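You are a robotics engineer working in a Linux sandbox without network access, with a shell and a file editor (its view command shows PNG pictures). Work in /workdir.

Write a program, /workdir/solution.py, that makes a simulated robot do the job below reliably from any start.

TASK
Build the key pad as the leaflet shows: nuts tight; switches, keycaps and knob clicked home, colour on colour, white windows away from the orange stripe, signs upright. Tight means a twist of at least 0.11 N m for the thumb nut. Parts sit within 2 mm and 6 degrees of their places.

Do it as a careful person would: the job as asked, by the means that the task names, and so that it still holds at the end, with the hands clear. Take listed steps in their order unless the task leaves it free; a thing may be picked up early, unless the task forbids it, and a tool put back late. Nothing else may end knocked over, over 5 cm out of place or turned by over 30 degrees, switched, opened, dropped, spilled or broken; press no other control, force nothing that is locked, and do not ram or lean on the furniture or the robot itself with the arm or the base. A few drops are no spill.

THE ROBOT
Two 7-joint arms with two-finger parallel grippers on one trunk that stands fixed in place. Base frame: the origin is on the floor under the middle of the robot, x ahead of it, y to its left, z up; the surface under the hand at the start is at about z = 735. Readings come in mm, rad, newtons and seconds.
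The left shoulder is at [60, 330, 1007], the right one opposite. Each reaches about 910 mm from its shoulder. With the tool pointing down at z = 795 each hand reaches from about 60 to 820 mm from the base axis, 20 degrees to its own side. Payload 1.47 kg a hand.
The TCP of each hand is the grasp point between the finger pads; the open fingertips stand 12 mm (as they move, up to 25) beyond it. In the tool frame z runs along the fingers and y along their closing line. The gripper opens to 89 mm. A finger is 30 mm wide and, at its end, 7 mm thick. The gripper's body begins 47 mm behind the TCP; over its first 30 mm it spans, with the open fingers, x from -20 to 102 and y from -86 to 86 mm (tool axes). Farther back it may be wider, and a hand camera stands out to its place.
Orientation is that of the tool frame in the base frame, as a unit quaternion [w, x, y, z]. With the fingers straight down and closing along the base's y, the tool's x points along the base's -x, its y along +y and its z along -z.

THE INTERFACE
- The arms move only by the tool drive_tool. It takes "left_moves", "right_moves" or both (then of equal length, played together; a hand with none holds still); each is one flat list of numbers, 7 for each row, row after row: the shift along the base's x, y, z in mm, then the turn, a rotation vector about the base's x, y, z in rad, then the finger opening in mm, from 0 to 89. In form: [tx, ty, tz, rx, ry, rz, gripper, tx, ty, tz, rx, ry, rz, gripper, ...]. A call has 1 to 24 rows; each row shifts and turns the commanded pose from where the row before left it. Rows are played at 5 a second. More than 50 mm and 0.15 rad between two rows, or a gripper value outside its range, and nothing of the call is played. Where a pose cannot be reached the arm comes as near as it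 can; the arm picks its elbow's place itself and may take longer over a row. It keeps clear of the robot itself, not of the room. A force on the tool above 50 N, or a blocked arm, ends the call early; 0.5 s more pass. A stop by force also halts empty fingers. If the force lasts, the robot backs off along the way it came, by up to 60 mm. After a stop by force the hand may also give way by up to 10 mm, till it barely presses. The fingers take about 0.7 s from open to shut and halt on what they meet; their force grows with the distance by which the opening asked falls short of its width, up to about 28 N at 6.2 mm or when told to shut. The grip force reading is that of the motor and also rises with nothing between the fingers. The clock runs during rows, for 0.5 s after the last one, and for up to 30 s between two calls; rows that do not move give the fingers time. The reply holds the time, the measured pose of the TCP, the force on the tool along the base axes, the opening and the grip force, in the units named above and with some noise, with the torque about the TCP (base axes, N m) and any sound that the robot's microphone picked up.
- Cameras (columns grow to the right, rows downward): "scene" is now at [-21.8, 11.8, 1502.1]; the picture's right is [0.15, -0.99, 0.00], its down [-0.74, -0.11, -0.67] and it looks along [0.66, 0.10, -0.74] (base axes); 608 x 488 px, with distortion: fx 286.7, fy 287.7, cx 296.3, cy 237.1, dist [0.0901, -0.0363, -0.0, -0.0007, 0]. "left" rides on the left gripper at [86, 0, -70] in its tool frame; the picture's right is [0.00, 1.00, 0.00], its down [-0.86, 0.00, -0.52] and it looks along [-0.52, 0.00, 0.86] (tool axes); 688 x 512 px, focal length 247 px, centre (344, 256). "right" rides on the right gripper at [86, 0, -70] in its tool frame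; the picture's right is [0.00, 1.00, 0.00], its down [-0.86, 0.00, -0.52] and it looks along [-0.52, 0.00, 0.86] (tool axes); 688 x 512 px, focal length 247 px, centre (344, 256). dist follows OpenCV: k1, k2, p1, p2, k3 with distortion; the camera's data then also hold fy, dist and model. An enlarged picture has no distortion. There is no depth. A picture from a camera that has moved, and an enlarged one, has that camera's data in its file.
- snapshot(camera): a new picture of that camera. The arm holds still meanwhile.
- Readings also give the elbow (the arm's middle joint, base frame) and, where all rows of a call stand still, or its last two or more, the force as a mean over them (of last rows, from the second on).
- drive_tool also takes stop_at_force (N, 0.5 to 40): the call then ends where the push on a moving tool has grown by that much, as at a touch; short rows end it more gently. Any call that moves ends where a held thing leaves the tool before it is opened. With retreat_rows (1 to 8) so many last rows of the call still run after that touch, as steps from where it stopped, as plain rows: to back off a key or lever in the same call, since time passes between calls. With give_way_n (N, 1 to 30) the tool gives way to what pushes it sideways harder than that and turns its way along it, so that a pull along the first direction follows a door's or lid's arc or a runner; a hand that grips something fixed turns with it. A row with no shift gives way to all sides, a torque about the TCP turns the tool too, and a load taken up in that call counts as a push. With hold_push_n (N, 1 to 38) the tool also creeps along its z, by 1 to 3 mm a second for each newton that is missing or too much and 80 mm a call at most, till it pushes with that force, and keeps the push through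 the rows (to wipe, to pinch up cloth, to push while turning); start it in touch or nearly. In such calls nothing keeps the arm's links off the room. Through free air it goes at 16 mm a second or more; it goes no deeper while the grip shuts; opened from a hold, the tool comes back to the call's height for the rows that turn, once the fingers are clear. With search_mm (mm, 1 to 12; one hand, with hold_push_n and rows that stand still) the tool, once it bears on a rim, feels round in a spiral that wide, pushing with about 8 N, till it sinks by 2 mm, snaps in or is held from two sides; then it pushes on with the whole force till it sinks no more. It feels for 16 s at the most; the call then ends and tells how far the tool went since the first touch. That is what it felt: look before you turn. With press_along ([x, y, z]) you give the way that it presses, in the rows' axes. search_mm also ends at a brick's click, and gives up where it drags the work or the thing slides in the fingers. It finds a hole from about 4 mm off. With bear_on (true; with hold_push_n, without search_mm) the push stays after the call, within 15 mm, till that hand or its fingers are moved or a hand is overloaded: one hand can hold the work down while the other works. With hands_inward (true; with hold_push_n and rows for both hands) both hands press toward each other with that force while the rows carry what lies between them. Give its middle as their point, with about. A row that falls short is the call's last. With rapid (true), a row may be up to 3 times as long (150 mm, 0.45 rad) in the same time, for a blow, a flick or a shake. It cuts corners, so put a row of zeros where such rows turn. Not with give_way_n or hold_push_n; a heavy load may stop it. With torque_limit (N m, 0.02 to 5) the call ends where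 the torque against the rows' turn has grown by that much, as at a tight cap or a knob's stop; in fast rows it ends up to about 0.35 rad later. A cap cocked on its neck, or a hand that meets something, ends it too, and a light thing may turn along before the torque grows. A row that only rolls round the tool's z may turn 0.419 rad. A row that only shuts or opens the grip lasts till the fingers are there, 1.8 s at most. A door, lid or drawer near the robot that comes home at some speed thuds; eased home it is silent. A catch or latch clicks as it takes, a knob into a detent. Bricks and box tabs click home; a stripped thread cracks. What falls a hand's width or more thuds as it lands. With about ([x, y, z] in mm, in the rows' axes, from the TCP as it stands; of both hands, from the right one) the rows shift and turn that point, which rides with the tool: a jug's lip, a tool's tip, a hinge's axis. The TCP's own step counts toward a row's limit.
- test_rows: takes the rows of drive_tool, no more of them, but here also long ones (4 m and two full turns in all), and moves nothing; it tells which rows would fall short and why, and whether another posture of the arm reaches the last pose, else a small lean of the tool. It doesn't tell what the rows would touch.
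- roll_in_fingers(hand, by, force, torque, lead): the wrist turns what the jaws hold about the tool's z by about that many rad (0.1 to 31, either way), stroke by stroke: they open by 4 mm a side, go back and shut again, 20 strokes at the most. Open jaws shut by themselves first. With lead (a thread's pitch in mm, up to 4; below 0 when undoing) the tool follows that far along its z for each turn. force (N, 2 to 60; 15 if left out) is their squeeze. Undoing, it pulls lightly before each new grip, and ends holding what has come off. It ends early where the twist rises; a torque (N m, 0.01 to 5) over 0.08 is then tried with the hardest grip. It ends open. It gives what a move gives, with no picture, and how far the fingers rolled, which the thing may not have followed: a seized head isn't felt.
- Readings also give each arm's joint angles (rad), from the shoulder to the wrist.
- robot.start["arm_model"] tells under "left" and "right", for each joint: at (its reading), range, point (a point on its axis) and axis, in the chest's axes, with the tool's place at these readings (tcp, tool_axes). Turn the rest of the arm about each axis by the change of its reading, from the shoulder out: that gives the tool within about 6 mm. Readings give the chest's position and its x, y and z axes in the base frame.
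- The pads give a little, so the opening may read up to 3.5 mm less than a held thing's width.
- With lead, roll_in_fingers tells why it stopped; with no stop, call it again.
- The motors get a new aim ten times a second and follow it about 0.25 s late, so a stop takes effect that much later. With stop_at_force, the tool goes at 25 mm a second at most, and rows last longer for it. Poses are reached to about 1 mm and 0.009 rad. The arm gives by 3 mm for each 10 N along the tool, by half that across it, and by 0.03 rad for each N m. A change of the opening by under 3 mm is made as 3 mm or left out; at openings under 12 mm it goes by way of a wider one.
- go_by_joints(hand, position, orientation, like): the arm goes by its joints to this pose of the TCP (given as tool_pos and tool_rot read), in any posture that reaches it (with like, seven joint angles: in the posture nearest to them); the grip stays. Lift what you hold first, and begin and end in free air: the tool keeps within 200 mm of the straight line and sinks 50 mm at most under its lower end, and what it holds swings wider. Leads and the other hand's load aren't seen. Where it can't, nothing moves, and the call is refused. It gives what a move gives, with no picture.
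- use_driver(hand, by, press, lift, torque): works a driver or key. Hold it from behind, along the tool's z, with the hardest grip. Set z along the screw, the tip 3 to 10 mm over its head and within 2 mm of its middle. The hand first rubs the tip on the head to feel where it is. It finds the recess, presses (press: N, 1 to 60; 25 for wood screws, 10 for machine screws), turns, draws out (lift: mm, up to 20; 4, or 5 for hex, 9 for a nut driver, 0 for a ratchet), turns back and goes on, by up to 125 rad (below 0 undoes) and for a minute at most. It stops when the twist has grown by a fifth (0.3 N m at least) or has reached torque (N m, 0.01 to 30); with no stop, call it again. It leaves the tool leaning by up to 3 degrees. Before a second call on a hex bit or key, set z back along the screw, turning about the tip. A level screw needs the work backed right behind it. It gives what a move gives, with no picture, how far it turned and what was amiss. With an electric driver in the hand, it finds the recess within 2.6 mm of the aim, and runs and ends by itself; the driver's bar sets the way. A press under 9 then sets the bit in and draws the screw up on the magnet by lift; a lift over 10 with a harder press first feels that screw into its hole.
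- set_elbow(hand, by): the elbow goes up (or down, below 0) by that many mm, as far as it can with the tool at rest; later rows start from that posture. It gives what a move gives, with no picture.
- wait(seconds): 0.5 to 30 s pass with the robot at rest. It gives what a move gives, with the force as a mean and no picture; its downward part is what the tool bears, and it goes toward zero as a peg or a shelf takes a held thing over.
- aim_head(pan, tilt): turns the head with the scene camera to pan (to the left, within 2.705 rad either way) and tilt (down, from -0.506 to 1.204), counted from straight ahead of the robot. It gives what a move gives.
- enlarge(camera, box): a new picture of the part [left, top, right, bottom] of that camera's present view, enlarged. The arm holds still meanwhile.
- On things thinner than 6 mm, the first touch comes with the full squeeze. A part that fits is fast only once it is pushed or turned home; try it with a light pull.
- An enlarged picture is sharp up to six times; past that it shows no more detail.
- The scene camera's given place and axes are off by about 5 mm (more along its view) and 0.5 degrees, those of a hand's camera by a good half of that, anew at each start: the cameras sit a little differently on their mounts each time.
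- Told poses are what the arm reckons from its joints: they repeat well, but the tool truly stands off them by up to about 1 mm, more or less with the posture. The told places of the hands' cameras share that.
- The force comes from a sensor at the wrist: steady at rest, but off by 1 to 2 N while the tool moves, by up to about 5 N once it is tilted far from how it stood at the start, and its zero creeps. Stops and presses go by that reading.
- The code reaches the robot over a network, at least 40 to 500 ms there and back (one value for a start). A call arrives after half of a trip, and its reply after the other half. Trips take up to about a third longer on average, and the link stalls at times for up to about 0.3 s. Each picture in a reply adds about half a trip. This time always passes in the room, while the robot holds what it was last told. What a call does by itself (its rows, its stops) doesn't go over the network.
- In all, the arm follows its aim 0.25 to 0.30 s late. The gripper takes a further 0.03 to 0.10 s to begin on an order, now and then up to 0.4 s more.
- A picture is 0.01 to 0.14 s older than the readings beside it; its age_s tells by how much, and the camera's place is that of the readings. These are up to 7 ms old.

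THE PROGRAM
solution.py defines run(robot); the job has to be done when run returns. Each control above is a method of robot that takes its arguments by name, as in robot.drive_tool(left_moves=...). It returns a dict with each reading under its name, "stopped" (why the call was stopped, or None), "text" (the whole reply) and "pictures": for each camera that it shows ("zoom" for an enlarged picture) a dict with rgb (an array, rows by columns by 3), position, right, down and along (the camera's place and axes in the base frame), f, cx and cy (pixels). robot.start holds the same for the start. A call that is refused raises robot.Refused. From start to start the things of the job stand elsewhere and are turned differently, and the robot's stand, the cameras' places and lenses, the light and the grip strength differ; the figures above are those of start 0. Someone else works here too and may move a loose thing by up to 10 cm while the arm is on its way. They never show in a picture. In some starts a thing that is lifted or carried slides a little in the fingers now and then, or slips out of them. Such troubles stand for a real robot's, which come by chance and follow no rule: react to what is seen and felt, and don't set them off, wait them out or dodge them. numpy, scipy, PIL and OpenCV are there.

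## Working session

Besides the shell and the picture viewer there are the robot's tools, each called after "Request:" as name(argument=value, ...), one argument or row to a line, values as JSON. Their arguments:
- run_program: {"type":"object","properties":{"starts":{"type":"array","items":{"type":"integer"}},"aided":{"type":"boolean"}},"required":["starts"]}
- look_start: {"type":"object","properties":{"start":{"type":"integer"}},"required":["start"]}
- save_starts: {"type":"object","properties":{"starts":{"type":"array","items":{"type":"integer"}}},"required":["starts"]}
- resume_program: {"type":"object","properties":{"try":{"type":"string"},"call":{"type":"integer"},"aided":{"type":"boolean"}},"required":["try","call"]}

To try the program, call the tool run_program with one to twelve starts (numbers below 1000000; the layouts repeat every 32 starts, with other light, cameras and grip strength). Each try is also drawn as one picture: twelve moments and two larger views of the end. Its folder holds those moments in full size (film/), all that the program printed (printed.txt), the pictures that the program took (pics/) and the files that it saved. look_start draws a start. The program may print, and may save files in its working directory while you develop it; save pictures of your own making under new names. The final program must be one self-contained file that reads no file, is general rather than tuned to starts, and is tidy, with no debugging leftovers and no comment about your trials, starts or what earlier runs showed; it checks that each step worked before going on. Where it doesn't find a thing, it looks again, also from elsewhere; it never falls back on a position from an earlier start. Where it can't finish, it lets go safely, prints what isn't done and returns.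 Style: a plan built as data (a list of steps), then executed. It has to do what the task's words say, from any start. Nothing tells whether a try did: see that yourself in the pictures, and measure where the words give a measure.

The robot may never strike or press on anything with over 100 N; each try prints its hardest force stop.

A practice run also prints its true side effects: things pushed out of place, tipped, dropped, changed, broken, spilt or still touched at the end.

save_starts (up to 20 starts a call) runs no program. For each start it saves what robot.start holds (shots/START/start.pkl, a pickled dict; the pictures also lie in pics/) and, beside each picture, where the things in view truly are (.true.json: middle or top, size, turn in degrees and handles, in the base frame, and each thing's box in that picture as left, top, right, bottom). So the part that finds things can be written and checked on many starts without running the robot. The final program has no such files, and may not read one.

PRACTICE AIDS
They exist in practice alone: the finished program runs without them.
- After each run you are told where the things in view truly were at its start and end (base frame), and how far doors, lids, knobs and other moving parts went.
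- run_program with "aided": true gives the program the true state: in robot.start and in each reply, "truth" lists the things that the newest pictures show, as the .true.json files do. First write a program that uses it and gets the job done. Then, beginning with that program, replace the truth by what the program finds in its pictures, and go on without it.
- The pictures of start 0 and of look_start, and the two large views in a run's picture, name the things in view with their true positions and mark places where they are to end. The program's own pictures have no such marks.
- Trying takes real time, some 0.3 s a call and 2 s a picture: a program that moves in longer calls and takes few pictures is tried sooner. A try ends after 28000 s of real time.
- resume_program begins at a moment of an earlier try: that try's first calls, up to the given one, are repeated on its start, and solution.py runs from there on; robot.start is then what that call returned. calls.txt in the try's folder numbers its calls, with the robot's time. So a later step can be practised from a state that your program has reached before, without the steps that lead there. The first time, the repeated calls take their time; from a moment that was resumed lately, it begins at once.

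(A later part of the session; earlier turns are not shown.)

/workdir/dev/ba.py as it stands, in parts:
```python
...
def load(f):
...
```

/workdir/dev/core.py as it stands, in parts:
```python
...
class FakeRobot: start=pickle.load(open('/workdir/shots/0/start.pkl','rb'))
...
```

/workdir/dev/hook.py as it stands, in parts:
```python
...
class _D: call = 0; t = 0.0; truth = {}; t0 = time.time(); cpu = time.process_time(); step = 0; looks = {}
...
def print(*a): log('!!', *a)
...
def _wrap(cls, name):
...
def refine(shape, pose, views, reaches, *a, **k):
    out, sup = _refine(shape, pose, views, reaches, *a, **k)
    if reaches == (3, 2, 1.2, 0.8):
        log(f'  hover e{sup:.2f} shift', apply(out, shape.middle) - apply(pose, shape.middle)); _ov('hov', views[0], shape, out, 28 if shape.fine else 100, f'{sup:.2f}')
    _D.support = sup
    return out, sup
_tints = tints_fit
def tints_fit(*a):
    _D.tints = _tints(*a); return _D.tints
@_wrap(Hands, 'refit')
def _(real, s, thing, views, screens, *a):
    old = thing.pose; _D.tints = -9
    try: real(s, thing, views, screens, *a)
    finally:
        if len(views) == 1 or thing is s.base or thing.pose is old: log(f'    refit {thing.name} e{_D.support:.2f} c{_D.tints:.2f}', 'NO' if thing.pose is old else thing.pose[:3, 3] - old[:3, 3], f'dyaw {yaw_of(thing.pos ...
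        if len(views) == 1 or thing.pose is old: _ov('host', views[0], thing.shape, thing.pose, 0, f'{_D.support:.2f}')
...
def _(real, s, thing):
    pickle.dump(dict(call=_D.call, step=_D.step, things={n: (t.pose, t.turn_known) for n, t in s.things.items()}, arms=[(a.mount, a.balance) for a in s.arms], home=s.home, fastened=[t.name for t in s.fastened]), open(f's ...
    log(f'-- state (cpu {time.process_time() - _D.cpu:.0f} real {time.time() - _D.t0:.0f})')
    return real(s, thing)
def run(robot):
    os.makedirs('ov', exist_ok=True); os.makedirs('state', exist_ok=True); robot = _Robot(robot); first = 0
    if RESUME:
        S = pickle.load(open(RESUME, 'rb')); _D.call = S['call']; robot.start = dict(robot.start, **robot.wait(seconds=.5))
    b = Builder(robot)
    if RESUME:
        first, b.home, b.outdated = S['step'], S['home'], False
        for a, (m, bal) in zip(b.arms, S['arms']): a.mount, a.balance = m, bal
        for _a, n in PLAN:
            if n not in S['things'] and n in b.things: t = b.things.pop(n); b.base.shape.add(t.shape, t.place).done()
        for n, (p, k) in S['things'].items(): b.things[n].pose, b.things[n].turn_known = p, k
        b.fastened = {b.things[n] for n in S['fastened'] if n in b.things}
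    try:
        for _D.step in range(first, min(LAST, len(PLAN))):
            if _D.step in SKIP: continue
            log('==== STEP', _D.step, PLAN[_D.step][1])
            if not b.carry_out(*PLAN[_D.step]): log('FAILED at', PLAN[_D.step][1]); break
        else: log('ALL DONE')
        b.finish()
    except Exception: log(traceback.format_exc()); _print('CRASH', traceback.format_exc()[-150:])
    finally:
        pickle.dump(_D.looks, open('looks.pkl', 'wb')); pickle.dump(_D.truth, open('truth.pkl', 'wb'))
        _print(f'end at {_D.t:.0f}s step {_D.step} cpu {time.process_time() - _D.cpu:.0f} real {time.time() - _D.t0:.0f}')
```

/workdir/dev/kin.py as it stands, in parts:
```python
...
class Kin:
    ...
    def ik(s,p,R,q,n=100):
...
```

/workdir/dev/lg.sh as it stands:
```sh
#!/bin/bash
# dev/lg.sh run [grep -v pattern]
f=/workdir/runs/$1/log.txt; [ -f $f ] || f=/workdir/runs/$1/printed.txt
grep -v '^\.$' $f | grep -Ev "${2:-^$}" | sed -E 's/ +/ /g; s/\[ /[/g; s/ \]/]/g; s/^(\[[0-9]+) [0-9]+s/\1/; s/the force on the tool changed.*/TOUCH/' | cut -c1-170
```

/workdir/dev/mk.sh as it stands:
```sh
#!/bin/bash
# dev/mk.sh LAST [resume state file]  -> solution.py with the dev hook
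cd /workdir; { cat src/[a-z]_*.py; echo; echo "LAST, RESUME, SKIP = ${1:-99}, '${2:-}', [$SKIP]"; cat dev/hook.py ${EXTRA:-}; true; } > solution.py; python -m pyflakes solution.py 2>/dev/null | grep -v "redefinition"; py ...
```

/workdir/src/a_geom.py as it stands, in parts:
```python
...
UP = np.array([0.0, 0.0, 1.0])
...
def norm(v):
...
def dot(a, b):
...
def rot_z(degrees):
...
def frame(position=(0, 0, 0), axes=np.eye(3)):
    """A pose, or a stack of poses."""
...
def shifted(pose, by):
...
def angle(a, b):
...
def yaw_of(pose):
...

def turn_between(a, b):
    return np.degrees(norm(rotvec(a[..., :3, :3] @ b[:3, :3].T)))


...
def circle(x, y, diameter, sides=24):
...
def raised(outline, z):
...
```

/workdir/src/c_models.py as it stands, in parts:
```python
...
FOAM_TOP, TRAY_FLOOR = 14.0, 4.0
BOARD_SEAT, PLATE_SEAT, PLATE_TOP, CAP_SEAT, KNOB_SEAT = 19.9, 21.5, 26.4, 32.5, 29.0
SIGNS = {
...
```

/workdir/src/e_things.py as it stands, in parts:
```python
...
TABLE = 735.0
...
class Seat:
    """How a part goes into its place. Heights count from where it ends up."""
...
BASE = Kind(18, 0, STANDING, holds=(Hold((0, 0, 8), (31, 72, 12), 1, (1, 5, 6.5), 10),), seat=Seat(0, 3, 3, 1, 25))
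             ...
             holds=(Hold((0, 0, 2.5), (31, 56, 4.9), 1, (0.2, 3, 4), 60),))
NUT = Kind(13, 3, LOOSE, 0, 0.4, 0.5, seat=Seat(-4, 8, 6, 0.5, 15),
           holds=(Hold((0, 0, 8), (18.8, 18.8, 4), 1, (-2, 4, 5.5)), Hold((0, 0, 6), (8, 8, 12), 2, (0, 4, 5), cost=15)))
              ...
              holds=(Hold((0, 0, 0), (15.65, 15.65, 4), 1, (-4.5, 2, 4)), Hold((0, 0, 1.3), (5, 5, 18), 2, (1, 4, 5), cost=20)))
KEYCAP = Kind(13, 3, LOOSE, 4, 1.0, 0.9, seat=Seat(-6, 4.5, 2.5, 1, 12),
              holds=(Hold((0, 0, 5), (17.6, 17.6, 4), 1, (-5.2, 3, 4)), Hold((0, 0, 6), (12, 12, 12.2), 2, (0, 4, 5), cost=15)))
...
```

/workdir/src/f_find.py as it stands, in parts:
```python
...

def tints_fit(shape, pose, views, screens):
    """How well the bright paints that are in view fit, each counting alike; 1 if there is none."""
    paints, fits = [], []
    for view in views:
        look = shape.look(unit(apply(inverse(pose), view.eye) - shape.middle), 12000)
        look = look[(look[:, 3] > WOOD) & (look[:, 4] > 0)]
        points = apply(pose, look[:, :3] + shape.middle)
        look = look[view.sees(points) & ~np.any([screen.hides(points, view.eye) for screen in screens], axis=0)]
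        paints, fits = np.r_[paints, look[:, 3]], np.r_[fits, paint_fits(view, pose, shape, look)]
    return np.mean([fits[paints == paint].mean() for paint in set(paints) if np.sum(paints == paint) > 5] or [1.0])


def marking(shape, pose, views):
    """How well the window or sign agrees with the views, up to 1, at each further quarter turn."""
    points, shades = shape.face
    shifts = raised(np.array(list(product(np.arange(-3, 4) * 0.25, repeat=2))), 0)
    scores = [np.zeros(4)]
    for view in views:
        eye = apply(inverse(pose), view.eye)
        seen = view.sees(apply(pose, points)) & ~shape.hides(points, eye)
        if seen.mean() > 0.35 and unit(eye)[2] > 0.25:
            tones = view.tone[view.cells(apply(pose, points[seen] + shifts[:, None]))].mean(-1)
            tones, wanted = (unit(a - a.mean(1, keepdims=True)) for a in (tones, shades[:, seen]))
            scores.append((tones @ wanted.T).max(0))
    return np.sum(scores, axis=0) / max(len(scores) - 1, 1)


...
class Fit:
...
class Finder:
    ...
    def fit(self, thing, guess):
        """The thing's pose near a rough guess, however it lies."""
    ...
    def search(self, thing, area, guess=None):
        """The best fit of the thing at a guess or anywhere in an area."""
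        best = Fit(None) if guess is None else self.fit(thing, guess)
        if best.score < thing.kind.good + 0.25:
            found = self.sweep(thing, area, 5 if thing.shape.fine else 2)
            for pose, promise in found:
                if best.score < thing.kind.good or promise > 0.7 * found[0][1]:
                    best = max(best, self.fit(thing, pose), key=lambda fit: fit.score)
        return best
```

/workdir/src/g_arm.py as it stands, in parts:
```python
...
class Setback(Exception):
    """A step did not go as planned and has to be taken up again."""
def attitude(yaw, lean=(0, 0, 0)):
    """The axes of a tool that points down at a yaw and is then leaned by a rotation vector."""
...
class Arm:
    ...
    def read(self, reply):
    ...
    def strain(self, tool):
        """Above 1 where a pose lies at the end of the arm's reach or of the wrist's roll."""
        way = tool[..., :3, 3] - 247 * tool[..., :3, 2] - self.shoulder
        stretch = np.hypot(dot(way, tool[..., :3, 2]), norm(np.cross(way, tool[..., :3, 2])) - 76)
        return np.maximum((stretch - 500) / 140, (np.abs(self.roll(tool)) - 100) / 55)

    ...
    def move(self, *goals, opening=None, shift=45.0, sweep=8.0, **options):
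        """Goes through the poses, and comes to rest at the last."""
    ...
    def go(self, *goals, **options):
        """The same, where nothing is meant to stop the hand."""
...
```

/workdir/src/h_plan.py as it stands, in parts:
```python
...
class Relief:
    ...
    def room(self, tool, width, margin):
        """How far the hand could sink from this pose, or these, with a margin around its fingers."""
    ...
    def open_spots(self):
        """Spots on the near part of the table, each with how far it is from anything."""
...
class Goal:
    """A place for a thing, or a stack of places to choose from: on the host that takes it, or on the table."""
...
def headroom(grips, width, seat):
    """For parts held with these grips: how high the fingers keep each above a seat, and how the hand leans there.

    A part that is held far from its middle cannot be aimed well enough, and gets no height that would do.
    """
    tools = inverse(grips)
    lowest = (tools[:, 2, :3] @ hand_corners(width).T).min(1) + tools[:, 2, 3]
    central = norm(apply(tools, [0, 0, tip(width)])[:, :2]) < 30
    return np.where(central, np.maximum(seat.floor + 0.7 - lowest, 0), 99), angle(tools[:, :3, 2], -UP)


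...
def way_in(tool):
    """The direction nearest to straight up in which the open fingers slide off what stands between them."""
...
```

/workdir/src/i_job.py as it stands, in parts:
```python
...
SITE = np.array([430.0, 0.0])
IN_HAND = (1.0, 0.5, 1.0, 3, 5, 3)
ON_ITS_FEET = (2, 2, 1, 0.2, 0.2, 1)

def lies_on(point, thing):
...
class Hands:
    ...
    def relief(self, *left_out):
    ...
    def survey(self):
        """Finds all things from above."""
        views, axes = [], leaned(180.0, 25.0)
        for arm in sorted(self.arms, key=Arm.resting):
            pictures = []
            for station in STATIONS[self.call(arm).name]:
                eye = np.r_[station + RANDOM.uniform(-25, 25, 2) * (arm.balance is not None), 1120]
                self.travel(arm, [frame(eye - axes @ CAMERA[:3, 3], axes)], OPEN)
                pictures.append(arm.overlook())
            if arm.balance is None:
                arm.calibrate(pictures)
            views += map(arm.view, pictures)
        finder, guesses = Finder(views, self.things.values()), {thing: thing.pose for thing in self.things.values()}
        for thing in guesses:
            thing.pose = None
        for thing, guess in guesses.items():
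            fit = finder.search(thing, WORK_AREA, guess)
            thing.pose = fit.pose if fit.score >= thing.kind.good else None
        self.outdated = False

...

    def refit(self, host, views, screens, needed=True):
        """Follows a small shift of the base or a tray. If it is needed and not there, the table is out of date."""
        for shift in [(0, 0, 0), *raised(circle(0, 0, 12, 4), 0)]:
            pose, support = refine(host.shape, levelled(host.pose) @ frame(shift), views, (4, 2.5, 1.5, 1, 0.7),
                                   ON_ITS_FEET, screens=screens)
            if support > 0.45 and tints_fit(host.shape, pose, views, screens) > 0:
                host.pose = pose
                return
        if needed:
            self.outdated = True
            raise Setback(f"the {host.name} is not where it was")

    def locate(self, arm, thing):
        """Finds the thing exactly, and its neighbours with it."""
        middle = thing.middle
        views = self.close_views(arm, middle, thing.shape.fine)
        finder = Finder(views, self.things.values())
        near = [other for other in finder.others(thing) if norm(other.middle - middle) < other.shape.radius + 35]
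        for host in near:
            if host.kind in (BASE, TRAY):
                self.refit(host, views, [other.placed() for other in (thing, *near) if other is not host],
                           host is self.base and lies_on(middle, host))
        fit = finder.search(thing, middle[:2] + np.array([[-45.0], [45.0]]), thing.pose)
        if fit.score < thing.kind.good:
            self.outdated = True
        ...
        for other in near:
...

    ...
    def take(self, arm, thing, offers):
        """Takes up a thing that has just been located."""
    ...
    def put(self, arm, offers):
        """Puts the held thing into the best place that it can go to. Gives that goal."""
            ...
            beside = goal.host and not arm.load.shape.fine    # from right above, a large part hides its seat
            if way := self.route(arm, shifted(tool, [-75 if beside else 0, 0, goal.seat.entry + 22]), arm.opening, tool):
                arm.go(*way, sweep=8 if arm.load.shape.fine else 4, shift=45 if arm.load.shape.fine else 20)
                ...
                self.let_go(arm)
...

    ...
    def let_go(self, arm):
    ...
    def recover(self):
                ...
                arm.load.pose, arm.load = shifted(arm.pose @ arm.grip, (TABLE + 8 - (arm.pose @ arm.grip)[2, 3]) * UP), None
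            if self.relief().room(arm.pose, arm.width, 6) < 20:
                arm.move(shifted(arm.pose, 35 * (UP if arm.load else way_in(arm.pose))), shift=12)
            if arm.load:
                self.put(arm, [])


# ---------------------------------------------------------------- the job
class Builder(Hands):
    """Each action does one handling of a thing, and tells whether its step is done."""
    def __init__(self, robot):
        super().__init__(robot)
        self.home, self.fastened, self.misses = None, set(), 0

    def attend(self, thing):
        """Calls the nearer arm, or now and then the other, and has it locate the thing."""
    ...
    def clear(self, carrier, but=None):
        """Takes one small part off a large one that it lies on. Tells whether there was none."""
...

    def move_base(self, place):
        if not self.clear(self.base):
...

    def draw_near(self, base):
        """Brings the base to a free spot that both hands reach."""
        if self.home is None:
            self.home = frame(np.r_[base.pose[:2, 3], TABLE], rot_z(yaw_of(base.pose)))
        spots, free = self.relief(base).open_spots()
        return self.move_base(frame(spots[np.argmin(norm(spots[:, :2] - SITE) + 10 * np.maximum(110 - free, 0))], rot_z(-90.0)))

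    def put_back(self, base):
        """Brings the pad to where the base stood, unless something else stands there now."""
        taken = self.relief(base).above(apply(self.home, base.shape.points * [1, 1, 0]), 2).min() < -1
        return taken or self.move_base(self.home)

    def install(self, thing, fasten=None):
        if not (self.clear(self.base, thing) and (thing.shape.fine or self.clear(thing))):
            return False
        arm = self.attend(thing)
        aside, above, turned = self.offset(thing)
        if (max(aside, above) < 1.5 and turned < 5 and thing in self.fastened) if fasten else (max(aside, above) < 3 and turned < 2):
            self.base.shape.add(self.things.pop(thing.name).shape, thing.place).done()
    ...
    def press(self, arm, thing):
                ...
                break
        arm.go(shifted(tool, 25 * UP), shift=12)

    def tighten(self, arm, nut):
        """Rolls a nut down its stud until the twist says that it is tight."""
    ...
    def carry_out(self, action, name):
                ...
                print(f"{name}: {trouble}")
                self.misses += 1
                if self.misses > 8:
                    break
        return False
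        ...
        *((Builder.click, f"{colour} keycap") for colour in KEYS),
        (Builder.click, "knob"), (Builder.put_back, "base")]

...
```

```bash
cd /workdir && dev/lg.sh 018_start10 'state|hover' | sed -n 14,75p
```

```text
[83] locate base l s1.17 known [420. -1.1 734.1] t0 y-90 moved [0.2 -0.8 -0.2] | err [0.1 -0. -0.8] true t0 y-90.0
[83] ==== STEP 1 board
[89] locate board l s1.26 known [787.6 269.1 750.5] t0 y-101 moved [-0.8 0.8 -0.5] | err [0.6 -0.8 -0.7] true t0 y-100.0
[90] grasp worth 81 w56+14 lean 3 rel 3 at [-8.9 0. 17.7] strain 1.00 roll -95 way 1
[97] in hand w56.0 s1.03/1.03 known [-0.4 -0.5 0.] [-2.9 0.3 0.]
[101] in hand w56.0 s1.04/1.05 known [-0.4 -0.2 1.4] [-1.2 0. -0.]
[101] refit base e0.74 c0.04 [0.1 0.8 -0.8] dyaw 0.4 z 733.2
[102] lined up [-0.2 -0.1 18.9] rise 0.0
[103] drive {'stop_at_force': 5} [420.2, -10.1, 773.5] F [0.1, 0.3, -0.7] w 56.0 TOUCH
[103] lowered on base [0.3 0.4 1.]
[111] refit base e0.74 c0.70 [-0.4 -0.7 -0.7] dyaw -0.3 z 732.5
[111] locate board l s1.30 known [420.5 -1.6 754.6] t0 y-90 moved [0.1 -0.5 -0.9] OFFSET [1. 2.1 0.4] | err [-0.6 -0.6 -0.6] true t0 y-90.0
[111] ==== STEP 2 plate
[119] locate plate r s1.12 known [713.7 -196.3 750.8] t0 y-100 moved [-0.5 0.9 0.1] | err [-0.3 -0.3 0.2] true t0 y-100.0
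[120] grasp worth 95 w56+14 lean 0 rel 0 at [-3.6 0. 21.2] strain 0.64 roll -112 way 1
[127] in hand w56.0 s0.98/0.98 known [0. -0. 0.3] [0.3 -0. -0.]
[130] in hand w56.0 s0.86/0.86 known [0.1 -0.2 -0.1] [0.1 0.4 -0.2]
[130] refit base e0.78 c0.51 [1.5 0.2 1.7] dyaw -0.0 z 734.2
[131] lined up [0.5 0.1 17.1] rise 1.7
[132] lowered on base [0.5 -0. 0.9]
[140] refit base e0.77 c0.45 [-0.2 0. -0.4] dyaw 0.0 z 733.8
[140] locate plate r s1.04 known [420.9 -1.1 755.9] t0 y-90 moved [-0. 0.2 -0.6] OFFSET [0.2 0.7 0.3] | err [0.9 -0.1 -0.6] true t0 y-90.0
[140] ==== STEP 3 left nut
[146] locate left nut r s1.16 known [576. -79. 738.8] t0 y-84 moved [-0. 1.3 0.8] | err [0. 0. -0.2] true t0 y-108.0
[147] grasp worth 98 w19+10 lean 0 rel 0 at [9.3 0. 28.3] strain -0.06 roll 56 way 1
[154] in hand w18.8 s0.93/0.97 known [-0.1 -0. 0.1] [0.6 -0.7 -1.3]
[157] in hand w18.8 s1.04/1.07 known [-0. -0. 0.1] [0.4 -0.5 -1.]
[157] refit base e0.79 c0.61 [-0.4 -1.7 0.7] dyaw -0.1 z 734.5
[159] in hand w18.8 s1.06/1.09 known [-0.1 0. 0.1] [0.5 -0.7 -1.]
[159] refit base e0.76 c0.08 [0. 0. -0.1] dyaw -0.0 z 734.5
[161] in hand w18.8 s1.08/1.12 known [-0.1 -0. 0.1] [0.5 -0.7 -1.1]
[161] refit base e0.77 c0.04 [-0. -0. -0.] dyaw -0.0 z 734.5
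[163] in hand w18.8 s1.06/1.09 known [-0.1 -0. 0.1] [0.4 -0.7 -0.9]
[163] refit base e0.78 c0.05 [-0.1 0.2 0.2] dyaw 0.0 z 734.6
[163] lined up [0.1 -0.1 10.3] rise 0.0
[164] drive {'stop_at_force': 5} [423.0, 62.1, 794.6] F [0.0, -0.5, 0.2] w 18.5 TOUCH
[164] lowered on base [0.2 -0.1 4.8]
[172] refit base e0.81 c0.58 [-0.1 0.2 -0.2] dyaw -0.0 z 734.5
[172] locate left nut r s1.09 known [420.2 72.1 766.4] t0 y-30 moved [-0.5 0.5 0.5] OFFSET [0.3 5.6 0.4] | err [0.1 -0.9 0.4] true t0 y-90.0
[176] roll_ {'by': 12, 'force': 15, 'torque': 0.16, 'lead': 0.8} [420.5, 72.3, 789.6] F [0.2, -0.2, 0.0] w 28.8 fingers rolled: 12.008
[178] roll_ {'by': 12, 'force': 15, 'torque': 0.16, 'lead': 0.8} [421.0, 72.9, 790.6] F [0.0, 0.1, -0.1] w 28.8 fingers rolled: 12.008
[180] roll_ {'by': 12, 'force': 15, 'torque': 0.16, 'lead': 0.8} [421.5, 73.1, 789.3] F [-0.1, 0.0, 0.1] w 28.8 fingers rolled: 12.008
[182] roll_ {'by': 12, 'force': 15, 'torque': 0.16, 'lead': 0.8} [421.2, 72.5, 790.9] F [0.1, -0.2, 0.0] w 28.8 the twist at the wrist rose to the torque asked for finger
[189] refit base e0.82 c0.59 [0.1 0.2 0.] dyaw -0.3 z 734.5
[189] locate left nut r s1.09 known [420.8 72.4 761.4] t0 y-171 moved [0.7 0.3 -5.] OFFSET [0.5 0.5 0.] | err [-0.2 -0.6 0.4] true t0 y-107.0
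[189] ==== STEP 4 right nut
[195] locate right nut r s1.20 known [646.6 -301.6 735.1] t0 y27 moved [-0.5 0.4 -0.2] | err [-0.4 -0.6 0.1] true t0 y-58.0
[196] grasp worth 98 w19+10 lean 0 rel 0 at [9.1 -0. 28.2] strain 0.07 roll 75 way 1
[203] in hand w18.5 s1.07/1.10 known [0.3 -0. 0.4] [-0.5 -0. -1.]
[206] in hand w18.5 s1.06/1.08 known [0.2 -0. 0.4] [-0.4 -0.1 -0.9]
[206] refit base e0.73 c0.61 [0.6 -0.8 -0.2] dyaw -0.0 z 734.3
[208] in hand w18.5 s1.04/1.05 known [0.3 -0. 0.4] [-0.4 -0.1 -0.8]
[208] refit base e0.55 c0.06 [-0.1 5.7 1.2] dyaw 0.1 z 735.5
[210] in hand w18.5 s0.99/1.01 known [0.3 -0. 0.4] [-0.5 0. -0.8]
[210] refit base e0.61 c0.63 [0.4 -0.3 0.4] dyaw -0.0 z 735.9
[212] in hand w18.5 s0.98/1.00 known [0.3 0. 0.4] [-0.6 -0. -0.8]
[212] refit base e0.63 c0.65 [-0.1 -0.3 0.1] dyaw 0.0 z 736.0
[212] lined up [0.2 -0.5 9.7] rise 0.0
[213] drive {'stop_at_force': 5} [424.8, -80.1, 797.0] F [-0.3, -0.6, 0.3] w 18.5 TOUCH
[213] lowered on base [0.5 -0.5 5.8]
[221] refit base e0.54 c0.25 [0.1 -0.3 -1.] dyaw -0.0 z 735.0
[221] locate right nut r s0.63 known [418.6 -60.2 770.2] t86 y114 moved [1.6 7.9 -4.] | err [-1.7 0. -0.4] true t90 y-128.0
```

```bash
cd /workdir && cat dev/mont.py; ls runs/018_start3/ov | head -50 | tr '\n' ' '; ls runs/; ls runs/009_start1 | head -5; ls runs/015_start0; rm -f /tmp/a.png; python dev/mont.py /tmp/a.png 4 1.3 $(ls runs/018_start3/ov/*_{host,loc}.jpg | sort | sed -n 7,18p)
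```

```text
import sys,cv2,numpy as np
out=sys.argv[1]; cols=int(sys.argv[2]); sc=float(sys.argv[3]); fs=sys.argv[4:]
ims=[cv2.imread(f) for f in fs]
H=max(i.shape[0] for i in ims); W=max(i.shape[1] for i in ims)
rows=(len(ims)+cols-1)//cols
M=np.zeros((rows*H,cols*W,3),np.uint8)
for k,i in enumerate(ims):
    i=i.copy(); cv2.putText(i,fs[k].split('/')[-1][:-4],(4,int(16/sc)),0,0.5/sc,(0,255,255),max(1,int(1/sc)))
    M[k//cols*H:k//cols*H+i.shape[0],k%cols*W:k%cols*W+i.shape[1]]=i
cv2.imwrite(out,cv2.resize(M,None,fx=sc,fy=sc,interpolation=cv2.INTER_AREA if sc<1 else cv2.INTER_CUBIC))
0040_loc.jpg 0043_loc.jpg 0046_hov.jpg 0051_hand.jpg 0060_loc.jpg 0063_loc.jpg 0066_loc.jpg 0069_loc.jpg 0072_hov.jpg 0077_hand.jpg 0081_hand.jpg 0081_host.jpg 0091_loc.jpg 0095_loc.jpg 0098_hov.jpg 0103_hand.jpg 0106_hand.jpg 0106_host.jpg 0117_loc.jpg 0120_loc.jpg 0123_hov.jpg 0128_hand.jpg 0131_hand.jpg 0131_host.jpg 0138_loc.jpg 0141_loc.jpg 0144_hov.jpg 0149_hand.jpg 0152_hand.jpg 0152_host.jpg 0160_loc.jpg 0163_loc.jpg 0166_hov.jpg 0171_hand.jpg 0174_hand.jpg 0174_host.jpg 0219_loc.jpg 0222_loc.jpg 0225_hov.jpg 0230_hand.jpg 0241_loc.jpg 0244_loc.jpg 0247_hov.jpg 0252_hand.jpg 0263_loc.jpg 0266_loc.jpg 0269_hov.jpg 0274_hand.jpg 0285_loc.jpg 0288_loc.jpg 002_start1
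003_start0
004_start0
005_start0
006_start0
007_start0
008_start0
009_start1
009_start2
009_start4
009_start5
010_start10
010_start13
010_start14
010_start15
010_start6
011_start0
012_start0
013_start0
014_start0
015_start0
015_start10
015_start12
015_start15
015_start2
015_start3
015_start6
015_start8
016_start0
017_start0
017_start10
017_start3
017_start8
018_start0
018_start10
018_start3
018_start8
GL24.pkl
GL24.png
GL89.pkl
GL89.png
GL89_-1.pkl
calls.txt
film.png
printed.txt
solution.py
survey.pkl
truth.json
world.pkl
```

View /tmp/a.png

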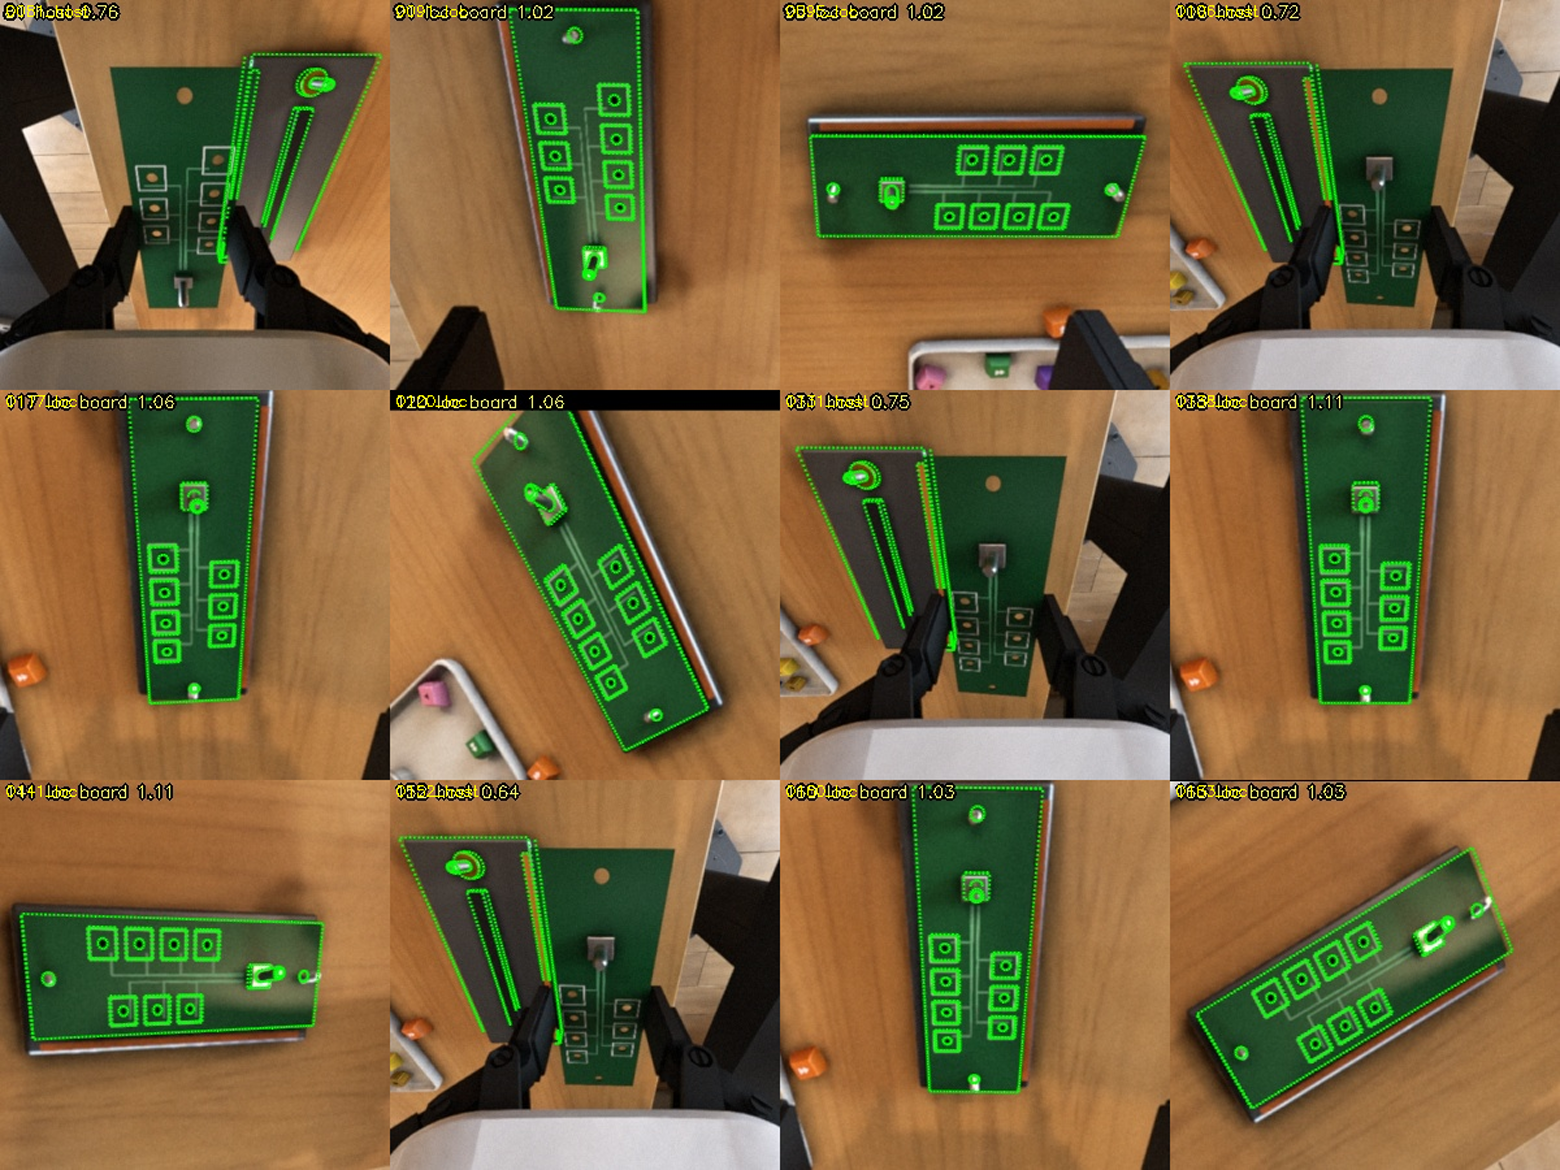

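```bash
cd /workdir
grep -n "refit base" runs/018_start8/log.txt | head -3; cat dev/kin.py; python - <<'E'
import pickle
s=pickle.load(open('/workdir/shots/0/start.pkl','rb'))
for j in s['arm_model']['left']['joints'] if 'joints' in s['arm_model']['left'] else s['arm_model']['left']: print(j)
E
grep -h "unreach" runs/018_*/log.txt | grep -o "joint [0-9, ]* at its end\|too near\|itself" | sort | uniq -c; sed -n 127,136p runs/018_start8/calls.txt | cut -c1-250
```

```text
19:[81]     refit base e0.28 c-0.68 NO dyaw 0.0 z 734.1
import numpy as np, pickle
from scipy.spatial.transform import Rotation as Rot
class Kin:
    def __init__(s,m,chest):
        s.q0=np.array(m['at']); s.pt=np.array(m['point'])+chest; s.ax=np.array(m['axis']); s.ax/=np.linalg.norm(s.ax,axis=1)[:,None]
        s.tcp=np.array(m['tcp'])+chest; s.R0=np.array(m['tool_axes']).T; s.rng=np.array(m['range'])
    def fk(s,q):
        R=np.eye(3); t=np.zeros(3); P=[];A=[]
        for i in range(7):
            p=R@s.pt[i]+t; a=R@s.ax[i]; P.append(p);A.append(a)
            Ri=Rot.from_rotvec(a*(q[i]-s.q0[i])).as_matrix(); R=Ri@R; t=Ri@(t-p)+p
        return R@s.tcp+t,R@s.R0,np.array(P),np.array(A)
    def ik(s,p,R,q,n=100):
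        q=np.array(q,float)
        for _ in range(n):
            pp,RR,P,A=s.fk(q); e=np.r_[p-pp,300*Rot.from_matrix(R@RR.T).as_rotvec()]
            if np.linalg.norm(e)<.05: break
            J=np.vstack([np.cross(A,pp-P).T,300*A.T]); d=J.T@np.linalg.solve(J@J.T+100*np.eye(6),e)
            q=np.clip(q+d/max(1,abs(d).max()/.2),s.rng[:,0],s.rng[:,1])
        return q,np.linalg.norm(e)
if __name__=='__main__':
    st=pickle.load(open('shots/0/start.pkl','rb'))
    from exlib import *
    np.set_printoptions(precision=2,suppress=True)
    for h,tg in(('left',[640,139,770]),('right',[620,-70,770])):
        k=Kin(st['arm_model'][h],np.array(st['chest position']))
        qs=np.linspace(-.05,3.1,300); d=[np.linalg.norm(k.fk(np.r_[k.q0[:3],x,k.q0[4:]])[2][4]-k.pt[0]) for x in qs]; print('max',max(d),qs[np.argmax(d)])
        for sg in(1,-1):
            q=k.q0
            for yaw in range(0,361,45):
                q,e=k.ik(np.array(tg),Rz(sg*yaw)@DOWN,q); print(h,sg*yaw,q,round(e,1))
at
range
point
axis
slides
tcp
tool_axes
     47 joint 2, 4 at its end
     19 joint 4 at its end
127 188.1 s test_rows
128 188.2 s test_rows
129 188.3 s test_rows
130 188.8 s test_rows
131 188.9 s test_rows
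132 189.0 s test_rows
133 189.4 s test_rows
134 189.5 s test_rows
135 189.6 s test_rows
136 190.0 s test_rows
```

```bash
cd /workdir && grep -c tints_fit src/*.py && cat > /tmp/k.py <<'E'
exec(open('/workdir/dev/core.py').read())
from kin import Kin
st=FakeRobot.start; k=Kin(st['arm_model']['left'],np.array(st['chest position'])); a=Arm(FakeRobot,'left')
print(k.rng)
R=np.random.default_rng(1); out=[]
for _ in range(400):
    T=frame([R.uniform(280,480),R.uniform(0,450),R.uniform(780,1050)],attitude(R.uniform(100,260),np.r_[R.normal(size=2)*.3,0]))
    q,e=k.ik(T[:3,3],T[:3,:3],k.q0)
    way=T[:3,3]-247*T[:3,2]-a.shoulder; s=np.hypot(dot(way,T[:3,2]),norm(np.cross(way,T[:3,2]))-76)
    out.append((s,e>1,q[1],q[3]))
out=np.array(out)
for lo in range(100,420,20):
    m=(out[:,0]>=lo)&(out[:,0]<lo+20); print(lo,m.sum(),out[m,1].sum(),out[m,2:].mean(0) if m.any() else '')
E
OMP_NUM_THREADS=1 python /tmp/k.py; rm -f /tmp/a.png; python dev/mont.py /tmp/a.png 3 1.5 runs/018_start8/ov/0081_host.jpg runs/018_start0/ov/0110_host.jpg runs/018_start10/ov/0208_host.jpg
```

```text
src/a_geom.py:0
src/b_shape.py:0
src/c_models.py:0
src/d_view.py:0
src/e_things.py:0
src/f_find.py:1
src/g_arm.py:0
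src/h_plan.py:0
src/i_job.py:1
[[-3.05  3.05]
 [-2.02  2.06]
 [-3.05  3.05]
 [-0.05  3.16]
 [-3.05  3.05]
 [-1.66  3.11]
 [-3.05  3.05]]
100 2 2.0 [-0.73  3.09]
120 5 3.0 [-0.88  3.03]
140 4 0.0 [-0.62  3.08]
160 14 2.0 [-0.85  2.95]
180 8 5.0 [-1.14  2.85]
200 23 8.0 [-0.75  2.8 ]
220 22 12.0 [-1.19  2.78]
240 23 10.0 [-1.12  2.7 ]
260 23 11.0 [-1.12  2.6 ]
280 32 18.0 [-1.17  2.51]
300 28 12.0 [-1.    2.46]
320 30 18.0 [-1.07  2.4 ]
340 34 21.0 [-1.07  2.29]
360 28 12.0 [-0.68  2.28]
380 31 14.0 [-0.88  2.2 ]
400 26 14.0 [-0.82  2.08]
```

View /tmp/a.png

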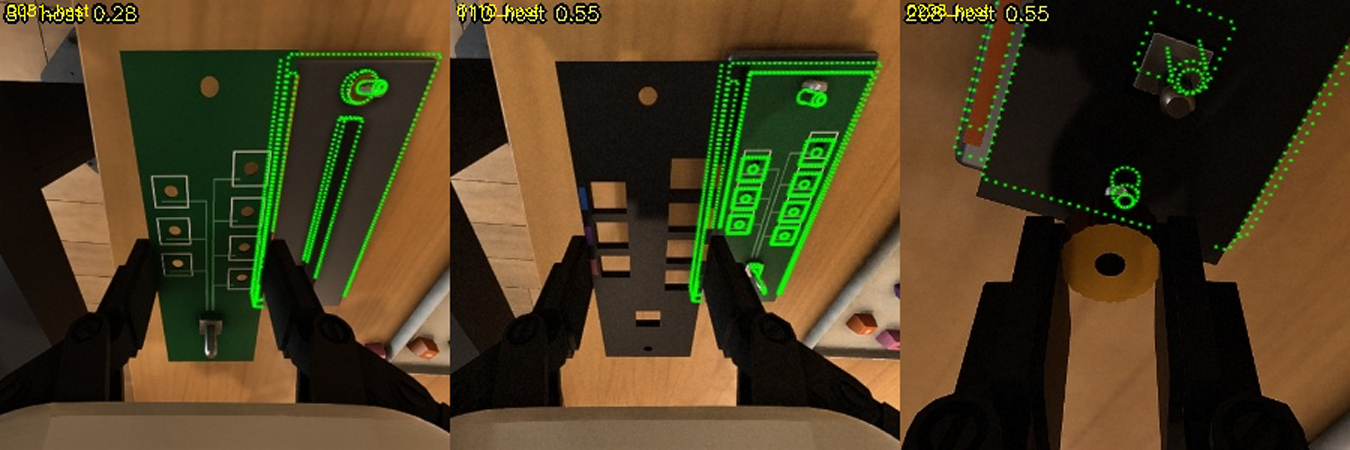

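```bash
cd /workdir && cat > /tmp/e.py <<'E'
import re
def sub(f,a,b,n=1):
    s=open(f).read(); assert s.count(a)>=1,(f,a); assert n==0 or s.count(a)==n,(f,a,s.count(a)); open(f,'w').write(s.replace(a,b))
def cut(f,a,b,new=''):
    s=open(f).read(); i=s.index(a); j=s.index(b,i+1); open(f,'w').write(s[:i]+new+s[j:])
E
cp /tmp/e.py dev/ed.py; cat > /tmp/p.py <<'E'
exec(open('/workdir/dev/ed.py').read())
J='src/i_job.py'
cut('src/f_find.py','def tints_fit','def marking')
cut(J,'    def refit(','    def locate','''    def refit(self, host, views, screens, needed=True):
        """Follows a small shift of the base or a tray. If it is needed and not there, the table is out of date."""
        start = frame(np.r_[host.pose[:2, 3], TABLE], rot_z(yaw_of(host.pose)))
        fits = (refine(host.shape, start @ frame(shift), views, (4, 2.5, 1.5, 1, 0.7), ON_ITS_FEET, screens=screens)
                for shift in [(0, 0, 0), *raised(circle(0, 0, 12, 4), 0)])
        pose, support = next(fits)
        if support < 0.65 and (best := max(fits, key=lambda fit: fit[1]))[1] > support + 0.08:
            pose, support = best
        if support > 0.45:
            host.pose = pose
        elif needed:
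            self.outdated = True
            raise Setback(f"the {host.name} is not where it was")

''')
sub(J,'ON_ITS_FEET = (2, 2, 1, 0.2, 0.2, 1)','ON_ITS_FEET = (2, 2, 0.4, 0.2, 0.2, 1)')
sub(J,'host is self.base and lies_on(middle, host))','host is self.base and thing.shape.fine and lies_on(middle, host))')
sub(J,'''        for thing in guesses:
            thing.pose = None
''','''        for thing in guesses:
            if thing.shape.fine:
                thing.pose = None
''')
sub(J,'[-75 if beside else 0,','[75 * bool(beside),')
sub(J,'else (max(aside, above) < 3 and turned < 2):','else (max(aside, above) < 4.5 and turned < 6):')
sub(J,'''                break
        arm.go(shifted(tool, 25 * UP), shift=12)
''','''                break
        arm.move(shifted(arm.pose, 36 * UP), shift=12)
''')
cut(J,'    def move_base(','    def install','''    def draw_near(self, base):
        """Brings the base to a free spot that both hands reach."""
        if not self.clear(base):
            return False
        arm = self.attend(base)
        spots, free = self.relief(base).open_spots()
        spot = spots[np.argmin(norm(spots[:, :2] - SITE) + 10 * np.maximum(110 - free, 0))]
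        if norm(base.pose[:3, 3] - spot) < 40:
            return True
        offers = [Goal(frame([spot], rot_z(-90.0)), BASE.seat, worth=100)]
        self.take(arm, base, offers)
        self.put(arm, offers)
        return False

''')
sub(J,'self.home, self.fastened, self.misses = None, set(), 0','self.fastened, self.misses = set(), 0')
sub(J,', (Builder.put_back, "base")]',']')
sub(J,'''                self.misses += 1
''','''                self.misses += 1
                self.outdated |= self.misses % 3 == 0
''')
sub(J,'''            if self.relief().room(arm.pose, arm.width, 6) < 20:
                arm.move(shifted(arm.pose, 35 * (UP if arm.load else way_in(arm.pose))), shift=12)
''','''            if self.relief().room(arm.pose, arm.width, 6) < 20:
                if not arm.load:
                    arm.move(shifted(arm.pose, 35 * way_in(arm.pose)), shift=12)
                elif arm.move(shifted(arm.pose, 35 * UP), shift=5, stop_at_force=20 if arm.load is self.base else 5)["stopped"]:
                    self.let_go(arm)
''')
sub('src/c_models.py','26.4, 32.5, 29.0','26.4, 31.9, 29.0')
sub('src/e_things.py','seat=Seat(-6, 4.5, 2.5, 1, 12)','seat=Seat(-5.4, 5, 2.3, 1, 12)')
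sub('src/e_things.py','Seat(-4, 8, 6, 0.5, 15)','Seat(-4, 8, 6.5, 0.5, 15)')
sub('src/h_plan.py','[:, :2]) < 30','[:, :2]) < 48')
sub('src/g_arm.py','np.maximum((stretch - 500) / 140, (','np.maximum((np.abs(stretch - 420) - 80) / 140, (')
sub('src/f_find.py','''        """The best fit of the thing at a guess or anywhere in an area."""
        best = Fit(None) if guess is None else self.fit(thing, guess)
''','''        """The best fit of the thing at a guess, where it is more readily believed, or anywhere in an area."""
        best = Fit(None)
        if guess is not None:
            best = self.fit(thing, guess)
            best.score += 0.2 * (norm(best.pose[:3, 3] - guess[:3, 3]) < 3 and angle(best.pose[:3, 2], guess[:3, 2]) < 10)
''')
sub('src/f_find.py','thing.kind.good + 0.25:','thing.kind.good + 0.35:')
H='dev/hook.py'
cut(H,'_tints = tints_fit',"@_wrap(Hands, 'refit')")
sub(H,"; _D.tints = -9","; _D.sups = []")
sub(H,"    _D.support = sup\n","    _D.support = sup; getattr(_D, 'sups', []).append(round(float(sup), 2))\n")
sub(H,"e{_D.support:.2f} c{_D.tints:.2f}'","e{_D.sups}'")
sub(H,", home=s.home","")
sub(H,"first, b.home, b.outdated = S['step'], S['home'], False","first, b.outdated = S['step'], False")
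E
python /tmp/p.py; grep -n "levelled" src/*.py; SKIP="" dev/mk.sh 99
```

```text
src/a_geom.py:100:def levelled(pose):
```

```bash
cd /workdir && python - <<'E'
exec(open('/workdir/dev/ed.py').read())
cut('src/a_geom.py','def levelled','def turn_between')
E
SKIP="" dev/mk.sh 99
```

```text
(no output)
```

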